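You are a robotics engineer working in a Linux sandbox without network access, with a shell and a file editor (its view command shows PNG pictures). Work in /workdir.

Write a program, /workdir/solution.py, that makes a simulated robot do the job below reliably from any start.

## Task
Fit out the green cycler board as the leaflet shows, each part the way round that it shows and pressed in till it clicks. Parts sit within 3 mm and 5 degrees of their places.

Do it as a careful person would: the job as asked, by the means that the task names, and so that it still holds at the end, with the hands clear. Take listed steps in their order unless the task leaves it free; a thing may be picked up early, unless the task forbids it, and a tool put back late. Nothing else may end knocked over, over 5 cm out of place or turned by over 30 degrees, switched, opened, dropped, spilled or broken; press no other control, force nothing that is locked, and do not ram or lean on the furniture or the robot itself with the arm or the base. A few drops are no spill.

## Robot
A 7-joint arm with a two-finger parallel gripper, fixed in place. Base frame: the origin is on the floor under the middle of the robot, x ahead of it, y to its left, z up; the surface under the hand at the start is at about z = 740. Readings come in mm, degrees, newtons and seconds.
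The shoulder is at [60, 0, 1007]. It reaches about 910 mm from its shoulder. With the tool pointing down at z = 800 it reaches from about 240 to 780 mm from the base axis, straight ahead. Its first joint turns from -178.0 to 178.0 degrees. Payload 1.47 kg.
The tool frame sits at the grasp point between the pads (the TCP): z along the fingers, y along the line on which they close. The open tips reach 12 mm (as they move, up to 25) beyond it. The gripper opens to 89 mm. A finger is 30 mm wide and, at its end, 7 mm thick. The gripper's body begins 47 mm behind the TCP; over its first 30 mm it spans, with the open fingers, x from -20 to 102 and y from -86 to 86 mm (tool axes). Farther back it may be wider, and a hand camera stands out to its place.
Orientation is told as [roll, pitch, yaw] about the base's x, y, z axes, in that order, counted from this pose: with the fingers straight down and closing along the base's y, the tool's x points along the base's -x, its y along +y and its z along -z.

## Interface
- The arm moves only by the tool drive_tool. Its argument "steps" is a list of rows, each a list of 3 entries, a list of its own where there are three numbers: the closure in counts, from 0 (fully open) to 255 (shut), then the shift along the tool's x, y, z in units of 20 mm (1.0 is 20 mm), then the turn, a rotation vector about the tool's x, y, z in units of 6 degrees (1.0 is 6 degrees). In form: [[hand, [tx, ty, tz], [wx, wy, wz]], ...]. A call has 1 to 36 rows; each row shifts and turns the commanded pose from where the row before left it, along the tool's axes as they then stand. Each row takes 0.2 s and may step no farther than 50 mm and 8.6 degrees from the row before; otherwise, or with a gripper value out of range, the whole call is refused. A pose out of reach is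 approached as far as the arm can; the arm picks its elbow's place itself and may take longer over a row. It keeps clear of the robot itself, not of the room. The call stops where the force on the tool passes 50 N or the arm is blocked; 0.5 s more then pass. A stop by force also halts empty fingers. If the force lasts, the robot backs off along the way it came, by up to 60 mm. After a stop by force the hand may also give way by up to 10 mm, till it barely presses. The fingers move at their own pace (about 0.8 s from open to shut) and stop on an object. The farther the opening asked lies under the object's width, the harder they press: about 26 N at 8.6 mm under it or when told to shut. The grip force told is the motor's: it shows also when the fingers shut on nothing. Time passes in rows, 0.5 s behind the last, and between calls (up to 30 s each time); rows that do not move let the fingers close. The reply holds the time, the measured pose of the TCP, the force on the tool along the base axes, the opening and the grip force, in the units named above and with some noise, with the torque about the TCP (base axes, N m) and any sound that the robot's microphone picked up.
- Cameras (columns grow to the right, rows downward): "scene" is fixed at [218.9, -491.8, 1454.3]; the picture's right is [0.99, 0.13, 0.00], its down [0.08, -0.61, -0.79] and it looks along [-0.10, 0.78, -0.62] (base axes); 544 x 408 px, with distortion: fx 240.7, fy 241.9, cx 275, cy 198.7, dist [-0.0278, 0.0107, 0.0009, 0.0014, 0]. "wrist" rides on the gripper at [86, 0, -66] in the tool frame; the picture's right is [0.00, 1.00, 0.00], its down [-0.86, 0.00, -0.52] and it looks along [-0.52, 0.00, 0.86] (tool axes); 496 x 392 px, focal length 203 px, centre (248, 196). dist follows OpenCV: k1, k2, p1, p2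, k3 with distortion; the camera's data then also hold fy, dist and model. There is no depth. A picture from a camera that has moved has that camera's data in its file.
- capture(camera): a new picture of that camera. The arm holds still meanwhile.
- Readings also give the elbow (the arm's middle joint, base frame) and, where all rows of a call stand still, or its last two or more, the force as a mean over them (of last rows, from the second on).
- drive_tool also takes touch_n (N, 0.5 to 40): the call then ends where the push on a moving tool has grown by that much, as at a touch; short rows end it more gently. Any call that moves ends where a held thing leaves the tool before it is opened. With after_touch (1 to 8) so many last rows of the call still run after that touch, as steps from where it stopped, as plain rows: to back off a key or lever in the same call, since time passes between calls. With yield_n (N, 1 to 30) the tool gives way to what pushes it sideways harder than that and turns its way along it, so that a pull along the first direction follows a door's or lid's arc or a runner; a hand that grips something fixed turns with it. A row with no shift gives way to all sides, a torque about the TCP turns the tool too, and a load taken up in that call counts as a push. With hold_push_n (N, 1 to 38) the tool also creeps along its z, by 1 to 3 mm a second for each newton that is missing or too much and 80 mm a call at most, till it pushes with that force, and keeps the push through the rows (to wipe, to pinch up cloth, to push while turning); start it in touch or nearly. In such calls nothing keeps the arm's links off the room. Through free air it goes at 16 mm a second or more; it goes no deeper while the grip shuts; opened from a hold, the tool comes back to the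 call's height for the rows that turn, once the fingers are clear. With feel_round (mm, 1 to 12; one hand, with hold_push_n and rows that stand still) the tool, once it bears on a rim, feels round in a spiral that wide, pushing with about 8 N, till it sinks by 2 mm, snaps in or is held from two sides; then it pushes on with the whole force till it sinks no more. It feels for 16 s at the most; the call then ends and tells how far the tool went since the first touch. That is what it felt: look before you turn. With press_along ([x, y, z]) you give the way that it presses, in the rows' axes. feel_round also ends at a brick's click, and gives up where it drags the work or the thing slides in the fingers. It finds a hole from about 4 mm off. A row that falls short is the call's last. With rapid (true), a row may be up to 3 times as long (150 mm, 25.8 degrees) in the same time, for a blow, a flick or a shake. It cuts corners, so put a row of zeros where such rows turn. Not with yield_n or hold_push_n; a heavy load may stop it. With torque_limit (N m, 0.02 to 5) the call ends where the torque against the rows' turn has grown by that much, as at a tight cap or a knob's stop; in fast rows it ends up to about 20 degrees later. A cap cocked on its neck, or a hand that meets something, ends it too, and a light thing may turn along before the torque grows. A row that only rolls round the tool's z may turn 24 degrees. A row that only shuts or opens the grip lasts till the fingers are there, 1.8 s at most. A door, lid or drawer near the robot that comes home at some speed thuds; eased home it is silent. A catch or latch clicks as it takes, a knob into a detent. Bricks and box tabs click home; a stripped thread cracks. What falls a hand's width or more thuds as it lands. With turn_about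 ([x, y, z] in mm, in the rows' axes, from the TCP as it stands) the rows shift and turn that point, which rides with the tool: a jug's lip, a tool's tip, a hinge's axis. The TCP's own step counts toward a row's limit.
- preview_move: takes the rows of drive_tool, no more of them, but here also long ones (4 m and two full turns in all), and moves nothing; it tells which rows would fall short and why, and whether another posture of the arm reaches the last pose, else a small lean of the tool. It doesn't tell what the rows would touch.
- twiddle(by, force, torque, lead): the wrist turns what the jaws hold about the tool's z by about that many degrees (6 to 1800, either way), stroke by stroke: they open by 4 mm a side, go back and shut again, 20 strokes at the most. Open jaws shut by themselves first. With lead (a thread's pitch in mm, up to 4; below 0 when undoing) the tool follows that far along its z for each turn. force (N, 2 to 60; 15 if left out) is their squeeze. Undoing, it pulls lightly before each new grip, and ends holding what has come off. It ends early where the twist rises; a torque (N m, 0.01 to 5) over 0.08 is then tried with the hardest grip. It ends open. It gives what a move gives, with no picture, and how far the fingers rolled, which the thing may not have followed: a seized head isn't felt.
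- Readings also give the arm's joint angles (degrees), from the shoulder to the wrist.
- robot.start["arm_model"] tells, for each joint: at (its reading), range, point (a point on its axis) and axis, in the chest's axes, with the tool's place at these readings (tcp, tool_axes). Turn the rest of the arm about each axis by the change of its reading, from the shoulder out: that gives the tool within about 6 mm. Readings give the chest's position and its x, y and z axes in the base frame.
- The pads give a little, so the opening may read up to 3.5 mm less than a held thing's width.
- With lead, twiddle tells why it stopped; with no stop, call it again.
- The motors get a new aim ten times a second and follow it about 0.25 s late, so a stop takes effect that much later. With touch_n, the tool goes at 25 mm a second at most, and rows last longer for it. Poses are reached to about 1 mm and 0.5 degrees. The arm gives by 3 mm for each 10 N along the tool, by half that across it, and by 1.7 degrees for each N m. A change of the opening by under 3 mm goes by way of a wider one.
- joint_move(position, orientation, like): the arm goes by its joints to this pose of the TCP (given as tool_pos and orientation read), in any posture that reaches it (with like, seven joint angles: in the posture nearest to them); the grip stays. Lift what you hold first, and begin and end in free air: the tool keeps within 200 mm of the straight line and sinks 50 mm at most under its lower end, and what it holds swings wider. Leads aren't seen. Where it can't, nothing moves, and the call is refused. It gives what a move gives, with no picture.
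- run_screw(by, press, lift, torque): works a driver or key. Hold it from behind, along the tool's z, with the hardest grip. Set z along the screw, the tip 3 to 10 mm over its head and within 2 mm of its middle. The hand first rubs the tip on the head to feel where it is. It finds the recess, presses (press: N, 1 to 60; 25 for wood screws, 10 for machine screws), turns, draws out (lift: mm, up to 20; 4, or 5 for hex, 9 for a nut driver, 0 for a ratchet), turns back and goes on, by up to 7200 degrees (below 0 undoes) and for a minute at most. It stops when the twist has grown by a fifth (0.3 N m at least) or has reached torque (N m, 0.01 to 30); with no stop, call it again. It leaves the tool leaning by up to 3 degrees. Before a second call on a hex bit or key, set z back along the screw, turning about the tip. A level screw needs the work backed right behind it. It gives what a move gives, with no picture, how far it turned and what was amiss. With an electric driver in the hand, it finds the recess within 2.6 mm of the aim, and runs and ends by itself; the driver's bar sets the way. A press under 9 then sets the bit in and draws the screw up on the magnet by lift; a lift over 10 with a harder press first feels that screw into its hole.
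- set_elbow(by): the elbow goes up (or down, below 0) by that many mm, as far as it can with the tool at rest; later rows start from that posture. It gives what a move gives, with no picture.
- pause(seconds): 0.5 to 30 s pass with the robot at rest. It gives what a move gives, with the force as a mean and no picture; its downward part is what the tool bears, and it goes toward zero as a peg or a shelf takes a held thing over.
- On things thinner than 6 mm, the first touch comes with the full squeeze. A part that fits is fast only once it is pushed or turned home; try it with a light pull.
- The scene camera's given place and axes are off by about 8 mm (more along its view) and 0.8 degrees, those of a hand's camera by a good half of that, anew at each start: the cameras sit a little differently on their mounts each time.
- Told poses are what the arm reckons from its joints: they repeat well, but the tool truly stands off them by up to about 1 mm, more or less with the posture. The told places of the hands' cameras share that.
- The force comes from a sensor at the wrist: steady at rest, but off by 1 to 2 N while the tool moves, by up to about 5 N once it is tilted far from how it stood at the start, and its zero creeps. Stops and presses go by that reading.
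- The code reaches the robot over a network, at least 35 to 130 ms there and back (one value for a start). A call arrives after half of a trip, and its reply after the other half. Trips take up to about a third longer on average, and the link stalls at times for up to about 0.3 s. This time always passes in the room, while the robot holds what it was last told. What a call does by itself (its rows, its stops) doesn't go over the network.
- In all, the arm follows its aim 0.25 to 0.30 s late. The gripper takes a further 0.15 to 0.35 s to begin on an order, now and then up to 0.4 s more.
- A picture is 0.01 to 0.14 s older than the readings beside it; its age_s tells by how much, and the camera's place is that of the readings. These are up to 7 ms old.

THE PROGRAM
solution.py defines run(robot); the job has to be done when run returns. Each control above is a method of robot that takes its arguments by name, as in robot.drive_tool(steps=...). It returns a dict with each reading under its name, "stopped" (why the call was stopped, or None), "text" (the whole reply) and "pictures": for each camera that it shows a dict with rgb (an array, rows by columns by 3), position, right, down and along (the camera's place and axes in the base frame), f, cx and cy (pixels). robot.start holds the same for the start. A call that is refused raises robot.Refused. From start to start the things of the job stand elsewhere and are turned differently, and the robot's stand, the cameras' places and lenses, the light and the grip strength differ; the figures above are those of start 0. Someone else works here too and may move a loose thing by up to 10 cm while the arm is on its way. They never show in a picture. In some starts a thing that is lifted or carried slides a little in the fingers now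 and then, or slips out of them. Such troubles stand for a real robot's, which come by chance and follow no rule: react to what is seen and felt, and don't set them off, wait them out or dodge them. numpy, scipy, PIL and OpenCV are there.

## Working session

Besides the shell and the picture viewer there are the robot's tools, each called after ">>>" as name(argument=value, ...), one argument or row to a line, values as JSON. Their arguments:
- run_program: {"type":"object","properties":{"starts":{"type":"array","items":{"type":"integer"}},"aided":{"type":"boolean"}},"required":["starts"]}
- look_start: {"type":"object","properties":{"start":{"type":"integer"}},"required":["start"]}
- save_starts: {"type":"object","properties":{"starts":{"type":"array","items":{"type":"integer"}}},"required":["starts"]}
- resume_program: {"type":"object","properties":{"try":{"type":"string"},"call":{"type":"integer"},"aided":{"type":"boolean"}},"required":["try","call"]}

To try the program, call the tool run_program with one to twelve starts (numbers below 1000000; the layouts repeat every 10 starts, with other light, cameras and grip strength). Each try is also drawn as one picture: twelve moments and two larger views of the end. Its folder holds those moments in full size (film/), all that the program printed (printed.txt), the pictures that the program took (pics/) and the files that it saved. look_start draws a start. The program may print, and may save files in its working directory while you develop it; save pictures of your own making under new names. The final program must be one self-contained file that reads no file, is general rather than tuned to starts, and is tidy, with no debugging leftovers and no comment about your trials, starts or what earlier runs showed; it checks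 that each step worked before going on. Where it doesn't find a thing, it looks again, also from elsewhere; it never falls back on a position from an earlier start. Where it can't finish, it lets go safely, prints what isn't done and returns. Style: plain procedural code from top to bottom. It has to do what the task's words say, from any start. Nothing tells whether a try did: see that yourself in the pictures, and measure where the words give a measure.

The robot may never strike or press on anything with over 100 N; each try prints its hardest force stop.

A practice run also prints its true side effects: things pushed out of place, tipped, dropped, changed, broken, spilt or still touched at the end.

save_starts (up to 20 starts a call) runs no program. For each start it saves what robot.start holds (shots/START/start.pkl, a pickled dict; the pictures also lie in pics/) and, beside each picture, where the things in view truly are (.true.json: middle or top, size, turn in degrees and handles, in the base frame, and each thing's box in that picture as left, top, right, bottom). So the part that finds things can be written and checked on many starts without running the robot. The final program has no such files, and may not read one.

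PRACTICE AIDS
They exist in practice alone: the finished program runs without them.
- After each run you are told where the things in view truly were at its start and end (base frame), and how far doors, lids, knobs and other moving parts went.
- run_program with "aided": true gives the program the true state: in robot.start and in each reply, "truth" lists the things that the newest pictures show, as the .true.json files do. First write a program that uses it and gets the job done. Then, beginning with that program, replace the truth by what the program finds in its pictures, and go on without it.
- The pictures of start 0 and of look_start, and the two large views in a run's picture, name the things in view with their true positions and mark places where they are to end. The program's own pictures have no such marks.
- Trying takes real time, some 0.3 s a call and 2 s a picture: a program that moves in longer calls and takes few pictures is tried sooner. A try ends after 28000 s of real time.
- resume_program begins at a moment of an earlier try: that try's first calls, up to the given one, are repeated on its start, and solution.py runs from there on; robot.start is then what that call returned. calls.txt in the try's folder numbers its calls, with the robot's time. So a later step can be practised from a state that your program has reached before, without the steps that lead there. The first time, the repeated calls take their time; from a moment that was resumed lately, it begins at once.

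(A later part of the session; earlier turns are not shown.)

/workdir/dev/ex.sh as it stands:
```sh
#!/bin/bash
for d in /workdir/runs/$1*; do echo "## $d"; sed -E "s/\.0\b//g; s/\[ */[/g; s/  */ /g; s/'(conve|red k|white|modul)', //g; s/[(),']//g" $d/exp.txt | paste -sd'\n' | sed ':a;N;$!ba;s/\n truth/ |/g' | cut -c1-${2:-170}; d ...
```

>>> run_program(
  starts=[1,11,21,31,41],
  aided=true,
)

```text
start 1: the program ran to its end; ended at 107 s after 58 calls; force stops 1, the hardest at 50 N; side effects: none; picture: runs/046_start1/film.png
truly, at the start (base frame, mm): blue relay middle [334.0, 633.0, 758.0], turned 33.0 degrees; red fuse middle [397.0, 209.0, 744.0], turned -90.0 degrees; terminal block middle [775.0, 19.0, 753.0], turned -172.0 degrees; grey relay middle [145.0, 472.0, 758.0], turned -175.0 degrees; yellow fuse middle [377.0, 254.0, 748.0], turned -26.0 degrees; terminal block middle [369.0, 157.0, 753.0], turned -145.0 degrees; grey relay middle [325.0, 197.0, 758.0], turned 172.0 degrees; blue fuse middle [377.0, 395.0, 748.0], turned -168.0 degrees; terminal block middle [431.0, 139.0, 753.0], turned -72.0 degrees; blue relay middle [279.0, 271.0, 758.0], turned 164.0 degrees; green fuse middle [384.0, 544.0, 744.0], turned -112.0 degrees; terminal block middle [493.0, 94.0, 753.0], turned -147.0 degrees; converter module middle [781.0, 95.0, 760.0], turned -131.0 degrees; display module middle [508.0, 16.0, 750.0], turned -59.0 degrees; red knob middle [698.0, -6.0, 765.0], turned -10.0 degrees; white knob middle [665.0, -25.0, 765.0], turned -27.0 degrees
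truly, at the end (base frame, mm): blue relay middle [334.0, 633.0, 758.0], turned 33.0 degrees; red fuse middle [397.0, 209.0, 744.0], turned -90.0 degrees; terminal block middle [778.0, 15.0, 753.0], turned -152.0 degrees; grey relay middle [145.0, 472.0, 758.0], turned -175.0 degrees; yellow fuse middle [377.0, 254.0, 748.0], turned -26.0 degrees; terminal block middle [369.0, 157.0, 753.0], turned -145.0 degrees; grey relay middle [325.0, 197.0, 758.0], turned 172.0 degrees; blue fuse middle [377.0, 395.0, 748.0], turned -168.0 degrees; terminal block middle [431.0, 139.0, 753.0], turned -72.0 degrees; blue relay middle [279.0, 271.0, 758.0], turned 164.0 degrees; green fuse middle [384.0, 544.0, 744.0], turned -112.0 degrees; terminal block middle [493.0, 94.0, 753.0], turned -147.0 degrees; converter module middle [783.0, 95.0, 760.0], turned -133.0 degrees; display module middle [508.0, 16.0, 750.0], turned -59.0 degrees; red knob middle [657.0, -10.0, 765.0], turned 26.0 degrees; white knob middle [641.0, -23.0, 765.0], turned -32.0 degrees

start 11: the program ran to its end; ended at 163 s after 78 calls; force stops 1, the hardest at 50 N; side effects: none; picture: runs/046_start11/film.png
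truly, at the start (base frame, mm): blue relay middle [334.0, 633.0, 758.0], turned 33.0 degrees; red fuse middle [397.0, 209.0, 744.0], turned -90.0 degrees; terminal block middle [775.0, 19.0, 753.0], turned -172.0 degrees; grey relay middle [145.0, 472.0, 758.0], turned -175.0 degrees; yellow fuse middle [377.0, 254.0, 748.0], turned -26.0 degrees; terminal block middle [369.0, 157.0, 753.0], turned -145.0 degrees; grey relay middle [325.0, 197.0, 758.0], turned 172.0 degrees; blue fuse middle [377.0, 395.0, 748.0], turned -168.0 degrees; terminal block middle [431.0, 139.0, 753.0], turned -72.0 degrees; blue relay middle [279.0, 271.0, 758.0], turned 164.0 degrees; green fuse middle [384.0, 544.0, 744.0], turned -112.0 degrees; terminal block middle [493.0, 94.0, 753.0], turned -147.0 degrees; converter module middle [781.0, 95.0, 760.0], turned -131.0 degrees; display module middle [508.0, 16.0, 750.0], turned -59.0 degrees; red knob middle [698.0, -6.0, 765.0], turned -10.0 degrees; white knob middle [665.0, -25.0, 765.0], turned -27.0 degrees
truly, at the end (base frame, mm): blue relay middle [334.0, 633.0, 758.0], turned 33.0 degrees; red fuse middle [397.0, 209.0, 744.0], turned -90.0 degrees; terminal block middle [780.0, 13.0, 753.0], turned -155.0 degrees; grey relay middle [145.0, 472.0, 758.0], turned -175.0 degrees; yellow fuse middle [377.0, 254.0, 748.0], turned -26.0 degrees; terminal block middle [369.0, 157.0, 753.0], turned -145.0 degrees; grey relay middle [325.0, 197.0, 758.0], turned 172.0 degrees; blue fuse middle [377.0, 395.0, 748.0], turned -168.0 degrees; terminal block middle [431.0, 139.0, 753.0], turned -72.0 degrees; blue relay middle [279.0, 271.0, 758.0], turned 164.0 degrees; green fuse middle [384.0, 544.0, 744.0], turned -112.0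 degrees; terminal block middle [493.0, 94.0, 753.0], turned -147.0 degrees; converter module middle [787.0, 102.0, 760.0], turned -134.0 degrees; display module middle [508.0, 16.0, 750.0], turned -59.0 degrees; red knob middle [655.0, -20.0, 765.0], turned -48.0 degrees; white knob middle [637.0, -9.0, 765.0], turned -50.0 degrees

start 21: the program ran to its end; ended at 108 s after 55 calls; force stops 0; side effects: none; picture: runs/046_start21/film.png
truly, at the start (base frame, mm): blue relay middle [334.0, 633.0, 758.0], turned 33.0 degrees; red fuse middle [397.0, 209.0, 744.0], turned -90.0 degrees; terminal block middle [775.0, 19.0, 753.0], turned -172.0 degrees; grey relay middle [145.0, 472.0, 758.0], turned -175.0 degrees; yellow fuse middle [377.0, 254.0, 748.0], turned -26.0 degrees; terminal block middle [369.0, 157.0, 753.0], turned -145.0 degrees; grey relay middle [325.0, 197.0, 758.0], turned 172.0 degrees; blue fuse middle [377.0, 395.0, 748.0], turned -168.0 degrees; terminal block middle [431.0, 139.0, 753.0], turned -72.0 degrees; blue relay middle [279.0, 271.0, 758.0], turned 164.0 degrees; green fuse middle [384.0, 544.0, 744.0], turned -112.0 degrees; terminal block middle [493.0, 94.0, 753.0], turned -147.0 degrees; converter module middle [781.0, 95.0, 760.0], turned -131.0 degrees; display module middle [508.0, 16.0, 750.0], turned -59.0 degrees; red knob middle [698.0, -6.0, 765.0], turned -10.0 degrees; white knob middle [665.0, -25.0, 765.0], turned -27.0 degrees
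truly, at the end (base frame, mm): red fuse middle [397.0, 209.0, 744.0], turned -90.0 degrees; terminal block middle [780.0, 13.0, 753.0], turned -141.0 degrees; grey relay middle [145.0, 472.0, 758.0], turned -175.0 degrees; yellow fuse middle [377.0, 254.0, 748.0], turned -26.0 degrees; terminal block middle [369.0, 157.0, 753.0], turned -145.0 degrees; grey relay middle [325.0, 197.0, 758.0], turned 172.0 degrees; blue fuse middle [377.0, 395.0, 748.0], turned -168.0 degrees; terminal block middle [431.0, 139.0, 753.0], turned -72.0 degrees; blue relay middle [279.0, 271.0, 758.0], turned 164.0 degrees; terminal block middle [493.0, 94.0, 753.0], turned -147.0 degrees; converter module middle [783.0, 98.0, 760.0], turned -137.0 degrees; display module middle [508.0, 16.0, 750.0], turned -59.0 degrees; red knob middle [659.0, -35.0, 765.0], turned -69.0 degrees; white knob middle [642.0, -27.0, 765.0], turned -39.0 degrees; heat sink middle [809.0, 202.0, 751.0], turned 104.0 degrees; module holder middle [687.0, 55.0, 752.0], turned -49.0 degrees

start 31: the program ran to its end; ended at 71 s after 38 calls; force stops 0; side effects: none; picture: runs/046_start31/film.png
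truly, at the start (base frame, mm): blue relay middle [334.0, 633.0, 758.0], turned 33.0 degrees; red fuse middle [397.0, 209.0, 744.0], turned -90.0 degrees; terminal block middle [775.0, 19.0, 753.0], turned -172.0 degrees; grey relay middle [145.0, 472.0, 758.0], turned -175.0 degrees; yellow fuse middle [377.0, 254.0, 748.0], turned -26.0 degrees; terminal block middle [369.0, 157.0, 753.0], turned -145.0 degrees; grey relay middle [325.0, 197.0, 758.0], turned 172.0 degrees; blue fuse middle [377.0, 395.0, 748.0], turned -168.0 degrees; terminal block middle [431.0, 139.0, 753.0], turned -72.0 degrees; blue relay middle [279.0, 271.0, 758.0], turned 164.0 degrees; green fuse middle [384.0, 544.0, 744.0], turned -112.0 degrees; terminal block middle [493.0, 94.0, 753.0], turned -147.0 degrees; converter module middle [781.0, 95.0, 760.0], turned -131.0 degrees; display module middle [508.0, 16.0, 750.0], turned -59.0 degrees; red knob middle [698.0, -6.0, 765.0], turned -10.0 degrees; white knob middle [665.0, -25.0, 765.0], turned -27.0 degrees
truly, at the end (base frame, mm): red fuse middle [397.0, 209.0, 744.0], turned -90.0 degrees; terminal block middle [779.0, 15.0, 753.0], turned -154.0 degrees; grey relay middle [145.0, 472.0, 758.0], turned -175.0 degrees; yellow fuse middle [377.0, 254.0, 748.0], turned -26.0 degrees; terminal block middle [369.0, 157.0, 753.0], turned -145.0 degrees; grey relay middle [325.0, 197.0, 758.0], turned 172.0 degrees; blue fuse middle [377.0, 395.0, 748.0], turned -168.0 degrees; terminal block middle [431.0, 139.0, 753.0], turned -72.0 degrees; blue relay middle [279.0, 271.0, 758.0], turned 164.0 degrees; terminal block middle [493.0, 94.0, 753.0], turned -147.0 degrees; converter module middle [789.0, 104.0, 763.0], turned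 -132.0 degrees; display module middle [508.0, 16.0, 750.0], turned -59.0 degrees; red knob middle [686.0, -23.0, 765.0], turned -64.0 degrees; white knob middle [651.0, -23.0, 765.0], turned -25.0 degrees; heat sink middle [809.0, 202.0, 751.0], turned 104.0 degrees; module holder middle [689.0, 59.0, 752.0], turned -48.0 degrees

start 41: the program ran to its end; ended at 109 s after 55 calls; force stops 1, the hardest at 50 N; side effects: none; picture: runs/046_start41/film.png
truly, at the start (base frame, mm): blue relay middle [334.0, 633.0, 758.0], turned 33.0 degrees; red fuse middle [397.0, 209.0, 744.0], turned -90.0 degrees; terminal block middle [775.0, 19.0, 753.0], turned -172.0 degrees; grey relay middle [145.0, 472.0, 758.0], turned -175.0 degrees; yellow fuse middle [377.0, 254.0, 748.0], turned -26.0 degrees; terminal block middle [369.0, 157.0, 753.0], turned -145.0 degrees; grey relay middle [325.0, 197.0, 758.0], turned 172.0 degrees; blue fuse middle [377.0, 395.0, 748.0], turned -168.0 degrees; terminal block middle [431.0, 139.0, 753.0], turned -72.0 degrees; blue relay middle [279.0, 271.0, 758.0], turned 164.0 degrees; green fuse middle [384.0, 544.0, 744.0], turned -112.0 degrees; terminal block middle [493.0, 94.0, 753.0], turned -147.0 degrees; converter module middle [781.0, 95.0, 760.0], turned -131.0 degrees; display module middle [508.0, 16.0, 750.0], turned -59.0 degrees; red knob middle [698.0, -6.0, 765.0], turned -10.0 degrees; white knob middle [665.0, -25.0, 765.0], turned -27.0 degrees
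truly, at the end (base frame, mm): blue relay middle [334.0, 633.0, 758.0], turned 33.0 degrees; red fuse middle [397.0, 209.0, 744.0], turned -90.0 degrees; terminal block middle [780.0, 13.0, 753.0], turned -143.0 degrees; grey relay middle [145.0, 472.0, 758.0], turned -175.0 degrees; yellow fuse middle [377.0, 254.0, 748.0], turned -26.0 degrees; terminal block middle [369.0, 157.0, 753.0], turned -145.0 degrees; grey relay middle [325.0, 197.0, 758.0], turned 172.0 degrees; blue fuse middle [377.0, 395.0, 748.0], turned -168.0 degrees; terminal block middle [431.0, 139.0, 753.0], turned -72.0 degrees; blue relay middle [279.0, 271.0, 758.0], turned 164.0 degrees; green fuse middle [384.0, 544.0, 744.0], turned -112.0 degrees; terminal block middle [493.0, 94.0, 753.0], turned -147.0 degrees; converter module middle [781.0, 95.0, 763.0], turned -132.0 degrees; display module middle [508.0, 16.0, 750.0], turned -59.0 degrees; red knob middle [651.0, -39.0, 765.0], turned -66.0 degrees; white knob middle [637.0, -25.0, 765.0], turned -38.0 degrees
```

```bash
cd /workdir; dev/ex.sh 046 420 | grep -v "left the tool"
```

```text
## /workdir/runs/046_start1
EXP 0
0.15 0.2 38.5
 54 #-1 > stopped in row 11: F passed its limit at 50 N the readings are from a None [-1. -0.2 1.5] 37.5
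FREE 0/-1 z0 y0 t0 | lift 2/1 z0 y-2 t0 | 1/-1 z0 y-3 t0 | 3/0 z4 y-4 t8 | 2/1 z0 y-2 t0 | 2/1 z0 y-2 t0 | 2/1 z0 y-2 t0 | FREE 1/1 z0 y-2 t0
## /workdir/runs/046_start11
EXP 3
 28 #-1 > stopped in row 2: F passed its limit at 50 N the readings are from af None [0.2 2.4 -1.8] 35.5
0.3 0.3 41
lift 1/2 z0 y0 t0 | lift 1/5 z0 y-1 t0 | -1/4 z0 y-1 t0 | -2/5 z0 y-2 t0 | -3/4 z0 y-2 t0 | -1/4 z0 y-2 t0 | -1/4 z0 y-2 t0 | lift -2/9 z0 y-2 t0 | -2/8 z0 y-2 t0 | -3/7 z0 y-2 t0 | -3/7 z0 y-2 t0 | -4/7 z0 y-2 t0 | -2/6 z0 y-2 t0 | lift -1/9 z0 y-3 t0
## /workdir/runs/046_start21
EXP 4
0.4 0.35 42
lift 1/2 z0 y-1 t0 | lift 1/3 z0 y-2 t0 | 1/1 z0 y-2 t2 | -1/-5 z0 y-2 t1 | 1/-1 z4 y-2 t4 | 1/5 z4 y-2 t6 | 0/3 z0 y-2 t0 | FREE -1/4 z0 y-6 t0
## /workdir/runs/046_start31
EXP 1
0.2 0.3 38.5
lift 0/1 z0 y0 t0 | lift 1/6 z0 y-1 t0 | 0/6 z0 y-2 t1 | 0/7 z3 y-2 t6 | -1/12 z3 y-1 t11
## /workdir/runs/046_start41
EXP 2
0.3 0.25 38.5
 48 #-1 > stopped in row 2: F passed its limit at 50 N the readings are from af None [0. 0.3 0.6] 40.4
lift 0/1 z0 y-1 t0 | lift 0/1 z0 y-2 t0 | -1/-1 z0 y-3 t0 | 0/-4 z0 y-3 t0 | -1/-8 z0 y-1 t0 | -1/-6 z3 y-2 t3 | -1/-1 z4 y-2 t6 | FREE 0/0 z3 y-1 t10
```

```bash
cd /workdir; ls; wc -l src/*; cat src/k_job.py
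```

```text
dev
pics
runs
shots
solution.py
src
start0
   166 src/a_shapes.py
   123 src/b_edges.py
    29 src/c_hand.py
   107 src/d_board.py
    88 src/d_parts.py
   146 src/e_arm.py
   123 src/f_colours.py
   285 src/g_find.py
   205 src/h_room.py
   205 src/i_look.py
   217 src/j_grips.py
   416 src/k_job.py
  2110 total


# ---------------------------------------------------------------- the job

PUSH, MOST_JOLTS = 22, 4


def holds(plan):
    return plan.width - 4.5 < S.opening < plan.width + 2.5


def back_off(opening):
    """Lets go and draws the fingers out."""
    S.held, start = None, S.tool
    set_opening(opening)
    move(start, raised(start, 42), stride=12)


def lower():
    """Lowers what the hand holds until it rests on something."""
    move(shift(0, 0, S.board[2, 3] - S.tool[2, 3]) @ S.tool, stride=5, touch_n=4)


def ease(idle):
    """Gives way to the force on the tool until little of it is left."""
    for _ in range(3):
        force = S.force - idle
        if np.linalg.norm(force) > 4:
            move(shift(0.12 * (force + S.tool[:3, 2] * (force @ S.tool[:3, 2]))) @ S.tool, stride=2)


def overhang(part):
    """The shift that takes a part out from under the board's edge, where it may lie with a corner."""
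    points, half = apply(inv(S.board) @ part.pose, part.shape.rim), BOARD.pieces[0].half[:2]
    axis = np.argmax(np.abs(points.mean(0)[:2]) - half)
    inside = half + 1.5 - np.abs(points[points[:, 2] < 14.5, :2])
    return S.board[:3, axis] * np.sign(points[:, axis].mean()) * min(inside[inside.min(1) > 0, axis].max(initial=0), 9)


def still_there(part):
    """Takes a last look at a part from over it. Whether it lies as it did."""
    before, view = part.pose, stage(photograph())
    review(view)
    if not any(other is part for other in S.loose):
        return False
    if not track(part, view):
        part.sure, part.views = 0.6, [view]
        return False
    if not part.shape.round and len(part.views) > 2 and not getattr(part, "checked", False):
        tracked, part.checked = part.pose, True
        refit(part, part.views)
        part.pose = tracked if same_pose(part.shape, tracked, part.pose, 2.5, 8) else part.pose
    return same_pose(part.shape, before, part.pose, 2, 5)


def allow_for_skew(part, plan, goal):
    """Tells from the opening how far a part that was taken askew has turned in between the fingers."""
    square = goal @ inv(plan.grip)
    poses = nudged(square, np.linspace(0, 1, 13)[:, None] * offset(square, part.pose))
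    spans = np.ptp(apply(poses, part.shape.corners) @ goal[:3, 1], axis=1)
    best = np.abs(spans - S.opening).argmin()
    plan.grip, plan.width = inv(poses[best]) @ goal, spans[best]


def burdened(idle):
    """Whether more hangs on the hand than a part."""
    return idle.force[2] - S.force[2] > 2.2 or np.linalg.norm(S.torque - idle.torque) > 0.2


def comes_free(part, plan, idle):
    """Lifts a gripped part. Whether it is clear of what it lay on. One that sticks in its holder is left to draw out under the holder's weight."""
    start, out, patience = S.tool, shift(overhang(part)), 80
    for goals in ([out @ raised(start, 1), out @ raised(start, 16)], [out @ raised(start, 28)]):
        if drive(rows_through(goals, 4) + still(4))["stopped"]:
            return False
        if burdened(idle) or out[:3, 3].any() or np.linalg.norm(S.torque - idle.torque) > 0.12: note("lifted", out[:3, 3].round(1), S.opening, (S.force - idle.force).round(1), "%.2f" % np.linalg.norm(S.torque - idle.torque))  #DEV
        while patience and holds(plan) and burdened(idle) and idle.force[2] - S.force[2] < 11:
            take_reading(S.robot.pause(seconds=5))
            patience -= 1
            if patience % 10 == 9: note("hang", S.force.round(1), S.opening)  #DEV
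        if burdened(idle) or not holds(plan):
            return False
    return True


def wedged(part):
    """Whether a part has its pins in a foam holder without sitting squarely on it. A hard grip would only jam it further."""
    for holder in S.holders:
        T, edge = inv(holder) @ part.pose, HOLDER.pieces[0].mid + HOLDER.pieces[0].half
        points = apply(T, part.shape.corners)
        sunk = (np.abs(points[:, :2]) < edge[:2] - 4).all(1) & (points[:, 2] < edge[2] - 2)
        if sunk.any() and T[2, 2] > 0.98 and not part.shape.round:
            return np.abs(T[:2, 0]).min() > 0.05 or (np.abs(points[:, :2]) > edge[:2] + 4).any()
    return False


def rattle(plan):
    """Works a part loose, to and fro between slack fingers."""
    note("rattle")  #DEV
    S.rattles += 1
    set_opening(plan.width + 2.5)
    drive([[S.closure, [0, side, 0], [0, 0, 0]] for side in (0.15, -0.15, -0.15, 0.15) * 17])


def grasp(part, plan, goal, idle):
    """Shuts the fingers on a part and lifts it. Whether it is in the hand."""
    set_opening(0)
    if abs(S.opening - plan.width) > 1: note("shut", S.opening, plan.width, S.force.round(1))  #DEV
    if S.opening > plan.width + 1.5 and not plan.seated and not part.shape.round:
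        allow_for_skew(part, plan, goal)
    if not holds(plan):
        return False
    S.held, plan.grip, start = part, plan.grip @ inv(goal) @ S.tool, S.tool
    S.load = inv(plan.grip)
    if comes_free(part, plan, idle):
        return True
    if holds(plan):
        move(raised(start, 1.5), stride=4)
    return False


def pick_up(part, plan):
    """Takes a part as planned. Whether it is in the hand."""
    before, tips = part.pose, apply(plan.pick, finger_points(plan.openings[0], 99))
    height = max(apply(before, part.shape.corners)[:, 2].max() + 12 - tips[:, 2].min(), 20)
    aim_opening(plan.openings[0])
    if not travel(raised(plan.pick, height)):
        S.failures.append(plan.pick)
        return False
    if not still_there(part):
        return False
    goal = shift(middle_of(part) - apply(before, part.shape.body.mid)) @ plan.pick if part.shape.round else part.pose @ inv(before) @ plan.pick
    move(raised(goal, height - 8))
    settle(raised(goal, height - 8), 0.5)
    drive(still(3))
    idle = SimpleNamespace(force=S.force, torque=S.torque)
    move(goal, stride=5, touch_n=6)
    if not alike(S.tool, goal, 1.5): note("down", show6(goal, S.tool), S.force.round(1))  #DEV
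    if alike(S.tool, goal, 2.5) and S.rattles < 3 and wedged(part):
        rattle(plan)
    elif alike(S.tool, goal, 2.5) and grasp(part, plan, goal, idle):
        return True
    else:
        S.failures.append(plan.pick)
    back_off(plan.openings[0])
    part.sure, part.views = 0.6, []
    return False


def hover_over(part, plan, height):
    """Brings the held part over its place and sees how it sits in the hand. Gives the view, or None if the part is not there."""
    if not travel(shift(0, 0, height) @ plan.target @ plan.grip) or not holds(plan):
        return None
    view = stage(photograph())
    plan.grips = fit_in_hand(part, view, plan.grip)
    plan.grip = plan.grips[0]
    return view


def set_down_at(part, plan):
    """Sets the held part down at a rest, and looks how it lies."""
    taken = plan.grip
    if hover_over(part, plan, 22) is None:
        return False
    goal = plan.target @ plan.grip if angle_between(taken, plan.grip) < 15 else plan.target @ taken
    goal = shift(UP * (apply(plan.target, part.shape.corners)[:, 2].min() - apply(goal @ inv(plan.grip), part.shape.corners)[:, 2].min())) @ goal
    move(shift(0, 0, 7) @ goal, stride=10)
    move(shift(0, 0, -4) @ goal, stride=2, touch_n=3)
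    note("set down", show6(goal, S.tool)[:3], S.force.round(1))  #DEV
    part.pose = set_down(part.shape, (S.tool @ inv(plan.grip))[None])[0]
    back_off(plan.openings[1])
    part.views, part.checked = [], True
    part.sure, part.lead = (1, 1) if track(part, stage(photograph())) else (0.6, 0)
    return True


def put_away(part, plan):
    """Sets down a held part that cannot go where it was to go, to be looked at anew."""
    part.pose, shape, others = S.tool @ inv(plan.grip), part.shape, [other for other in S.loose if other is not part]
    faces = steady_faces(shape)
    costs = awkwardness(np.array([resting_on(shape, face, S.board[:3, 3] + UP) @ plan.grip for face in faces]), np.full(len(faces), plan.width))
    for face in faces[np.argsort(costs)[:np.isfinite(costs).sum()]]:
        rest = choose_rest(room_for(placed(others)), part, others, face, *[(plan.grip, plan.width)] * 2) if holds(plan) else None
        if rest is not None:
            plan.target, plan.openings = rest[0] @ inv(plan.grip), (0, rest[1])
            if set_down_at(part, plan):
                part.lead = 0
                return
    if holds(plan):
        over = aloft(pose(S.tool[:3, :3], min(S.rests, key=lambda rest: np.linalg.norm(rest - S.board[:3, 3]), default=on_board(0, -130))))
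        if not travel(over):
            pass_through([aloft(S.tool), over])
        lower()
    part.pose = S.tool @ inv(plan.grip)
    back_off(min(plan.width + 12, OPENINGS[-1]))
    lose(part)


def caught():
    """Whether the held part is stopped both ways along the pads, as it is in its socket and not beside it."""
    start, way, stops = S.tool, unit(np.cross(S.tool[:3, 1], UP)), []
    for sign in (1, -1):
        stops.append(move(shift(3.5 * sign * way) @ start, stride=0.7, touch_n=4)["stopped"])
        move(start, stride=2)
    note("caught", [bool(stop) for stop in stops])  #DEV
    return all(stops)


def feel_in(part, plan, goal):
    """Lowers the held part to its seat, feeling for the socket, and presses. Whether it went in."""
    entry, latched, over = part.shape.entry, S.latched, shift(0, 0, part.shape.entry + 4) @ goal
    move(shift(0, 0, 6) @ over, over, stride=8)
    settle(over)
    idle = S.force
    move(shift(0, 0, -1) @ goal, stride=2, touch_n=4)
    note("touch", spot(S.tool, goal) @ np.kron(np.eye(2), goal[:3, :3].T @ S.board[:3, :3]), S.force.round(1), S.latched - latched)  #DEV
    if S.latched <= latched and (S.tool - goal)[2, 3] > 1.5:
        drive(still(10), hold_push_n=12, feel_round=4, press_along=(-UP @ S.tool[:3, :3]).tolist())
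        note("felt", spot(S.tool, goal) @ np.kron(np.eye(2), goal[:3, :3].T @ S.board[:3, :3]), S.force.round(1), S.latched - latched)  #DEV
    if S.latched <= latched and (S.tool - goal)[2, 3] < entry - 1:
        move(shift(0, 0, -9 - (S.tool - goal)[2, 3]) @ S.tool, stride=1, touch_n=PUSH)
        note("pushed", spot(S.tool, goal) @ np.kron(np.eye(2), goal[:3, :3].T @ S.board[:3, :3]), S.force.round(1), S.latched - latched)  #DEV
    ease(idle)
    if S.latched > latched or ((S.tool - goal)[2, 3] < entry - 4 and holds(plan) and caught()):
        return True
    move(shift(0, 0, entry + 10 - (S.tool - goal)[2, 3]) @ S.tool, stride=4)
    return False


def press_in(part, plan):
    """Puts the held part into its socket. Whether it went in."""
    view = hover_over(part, plan, part.shape.entry + 14)
    if view is None or len(plan.grips) < 2:
        return False
    seat, room = board_here(view) @ inv(S.board) @ plan.target, room_for(placed(S.loose, part))
    for grip in plan.grips:
        if holds(plan) and depths_in(room.fingers, (seat @ grip)[None], finger_points(plan.width, 4))[0, 0] < 2 and feel_in(part, plan, seat @ grip):
            return True
    return False


def standing(part, seat):
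    """Looks how far a part stands over its seat; None if it is not in that seat the right way round."""
    view, shape = stage(photograph()), part.shape
    part.pose = board_here(view) @ inv(S.board) @ seat
    views = close_views([view], part)
    if not views:
        return None
    Ts = np.array([part.pose @ shift(0, 0, z) @ turn("z", a) for z in np.arange(0, shape.entry + 1, 1.5) for a in (0, 180)])
    S.held = part
    T = best_of(views, shape, Ts, 1, True)
    fit = judge(views, shape, refine(views, shape, T, [2, 2, 2], (T[0], stiffness((0.3, 0.3, 2), 0.6))))
    S.held = None
    note("standing", spot(fit.pose, part.pose)[[0, 1, 2, 5]], "c%.2f e%.2f" % (fit.colour, fit.edges))  #DEV
    keep_fit(view, fit)  #DEV
    return (fit.pose - part.pose)[2, 3] if fit.sure > 0.55 and same_pose(shape, part.pose, fit.pose, 15, 10) else None


def press_on(part, seat):
    """Presses on a part with the shut fingertips, held across it."""
    top = apply(seat, (0, 0, part.shape.height))
    tools = np.array([shift(top + UP * fingertip(0)) @ pose(S.board[:3, :3]) @ turn("z", a) @ pose(FINGERS_DOWN) for a in range(0, 360, 30)])
    joints, good = postures(tools)
    costs = crowding(room_for(placed(S.loose, part)), shift(0, 0, 2) @ tools, 0) + strain(joints, tools) + np.abs(tools[:, :3, 0] @ S.board[:3, 0]) + 99 * ~good
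    aim_opening(0)
    goal = tools[np.argmin(costs)]
    if costs.min() < 99 and travel(shift(0, 0, part.shape.entry + 8) @ goal):
        drive(still(3))
        move(shift(0, 0, -1) @ goal, stride=3, touch_n=4)
        move(shift(0, 0, -11 - (S.tool - goal)[2, 3]) @ S.tool, stride=1, touch_n=PUSH + 6)
        note("pressed on", spot(S.tool, goal), S.force.round(1), S.latched, len(S.fitted))  #DEV
        move(shift(0, 0, 20) @ S.tool, stride=10)
        back_off(60)


def make_fast(part, seat, latched):
    """Makes sure, by eye and by ear, that a part which stands in its socket is home: more must be latched than before."""
    height = standing(part, seat)
    for _ in range(2):
        if height is not None and (S.latched <= latched or height > 2.5):
            press_on(part, seat)
            height = standing(part, seat)
    if height is None or height > 2.5:
        part.sure, part.views = 0.6, []
        return False
    S.loose, part.pose = [other for other in S.loose if other is not part], seat
    S.fitted.append(part)
    lay_ground()
    return True


def carry_out(part, plan, seat):
    """Makes one planned move. Whether the part is fitted after it."""
    grips = S.grips[part.shape.name]
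    plan.width, plan.grip = grips.widths[plan.number], grips.tools[plan.number]
    plan.target = plan.place @ inv(plan.grip)
    note("plan", part.shape.name, "%.1f" % plan.cost, "seat" if plan.seated else "rest", spot(part.pose), "tilt", tilt_of(plan.pick).round(), tilt_of(plan.place).round(), np.round(plan.openings, 1), "carry %.1f press %.1f" % (grips.carry[plan.number], grips.press[plan.number]))  #DEV
    if not pick_up(part, plan):
        return False
    latched = S.latched
    if plan.seated and press_in(part, plan):
        back_off(plan.openings[1])
        return make_fast(part, seat, latched)
    if plan.seated or not set_down_at(part, plan):
        S.failures += [plan.place] if holds(plan) else []
        put_away(part, plan)
    return False


def in_the_way(part, seat):
    """The loose parts that lie on the board near a seat."""
    return [other for other in S.loose if other is not part and (np.abs(apply(inv(S.board), middle_of(other))[:2]) < BOARD.pieces[0].half[:2] + 5).all()
            and np.linalg.norm((middle_of(other) - seat[:3, 3])[:2]) < 110 and other.tries < 4]


def fit_part(shape, seat):
    """Brings a part of this kind to its seat. Whether it is fitted."""
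    S.failures, S.rattles = [], 0
    for _ in range(16):
        if S.traces or not any(part.shape is shape for part in S.loose):
            look_again(shape)
        choice = [part for part in S.loose if part.shape is shape]
        if not choice or min(part.tries for part in choice) > 9 or S.jolts >= MOST_JOLTS:
            return False
        part = min(choice, key=lambda part: (np.linalg.norm(middle_of(part) - seat[:3, 3]) > 40, part.tries // 3, -part.pose[2, 2]))
        mover = next(iter(in_the_way(part, seat)), part)
        mover.tries += 1
        if not examine(mover):
            continue
        if mover is part and part.tries < 7 and np.linalg.norm((part.pose - seat)[:2, 3]) < 2 and same_pose(shape, part.pose, seat, 14, 8):
            latched = S.latched
            press_on(part, seat)
            if make_fast(part, seat, latched - 1):
                return True
            continue
        home = seat if mover is part else S.board @ shift(next(at for kind, at in STEPS if kind is mover.shape))
        plan = plan_move(mover, home, [other for other in S.loose if other is not mover], mover is not part)
        if plan is None:
            note("no plan", mover.shape.name, spot(mover.pose))  #DEV
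            mover.sure = min(mover.sure, 0.7)
        elif carry_out(mover, plan, seat):
            return True
    return False


def is_taken(at):
    return any(np.linalg.norm(part.pose[:3, 3] - on_board(*at)) < 5 for part in S.fitted)


def check_board():
    """While fewer parts are latched than fitted: strikes off those that are no longer in their seats, and presses on the others."""
    views = [view for x in (-90, 0, 90) for view in looks_at(on_board(x, 0, 40), [(90, 25)], 180, 120)]
    covered = [CONVERTER] * any(part.shape is HEAT_SINK for part in S.fitted)
    exposed = [part for part in S.fitted if all(part.shape is not shape for shape in covered)]
    for part in [part for part in exposed if sum(gone(part, view) for view in views) > 1]:
        note("looks gone", part.shape.name)  #DEV
        if S.latched < len(S.fitted):
            lose(part)
    lay_ground()
    for part in exposed[::-1]:
        if S.latched < len(S.fitted) and is_taken(apply(inv(S.board), part.pose[:3, 3])) and S.jolts < MOST_JOLTS:
            press_on(part, part.pose)
    note("checked", len(S.fitted), S.latched)  #DEV


def take_bearings(start):
    """Finds the board, the holders, the parts and the free places on the bench. Whether the board was found."""
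    views = find_board(start)
    if views is None:
        return False
    views += survey(0)
    furnish(S.board, find_holders(views))
    views = [stage(view) for view in views]
    take_stock(views, BENCH, 0.55)
    S.clutter = map_clutter(views)
    S.rests = find_rests(views)
    lay_ground()
    note("stock", len(S.loose), len(S.rests), show6(np.eye(4), S.mount))  #DEV
    return True


def fit_out():
    """Goes through the leaflet's steps, and once more through those that are left."""
    for _ in range(2):
        for part in S.loose:
            part.tries = 0
        for shape, at in STEPS:
            bears = shape is not HEAT_SINK or any(part.shape is CONVERTER for part in S.fitted)
            if not is_taken(at) and bears and S.jolts < MOST_JOLTS:
                note("==== step", [a for _, a in STEPS].index(at), shape.name)  #DEV
                fit_part(shape, S.board @ shift(at))
        check_board()
        if len(S.fitted) == len(STEPS):
            return


def run(robot):
    vars(S).update(robot=robot, arm=read_arm(robot.start), bias=np.zeros(3), pictures=0, closure=0, latched=0, jolts=0, mount=np.eye(4), tint=np.zeros(3),
                   held=None, loose=[], fitted=[], mistakes=[], traces=[], failures=[], grips={}, clutter=np.zeros(MAP_SIZE, np.float32))
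    take_reading(robot.start)
    try:
        if not take_bearings(robot.start):
            print("Not done: the board was not found, so no part is fitted.")
            return
        fit_out()
    except (robot.Refused, ValueError) as trouble:
        import traceback; note(traceback.format_exc())  #DEV
        print(f"Stopped early: {trouble}")
        if S.held:
            lower()
            back_off(min(S.opening + 12, OPENINGS[-1]))
    move(aloft(S.tool))
    for shape, at in STEPS:
        if not is_taken(at):
            print(f"Not done: the {shape.name} at x = {at[0]}, y = {at[1]} mm on the board.")
    finish()  #DEV
```

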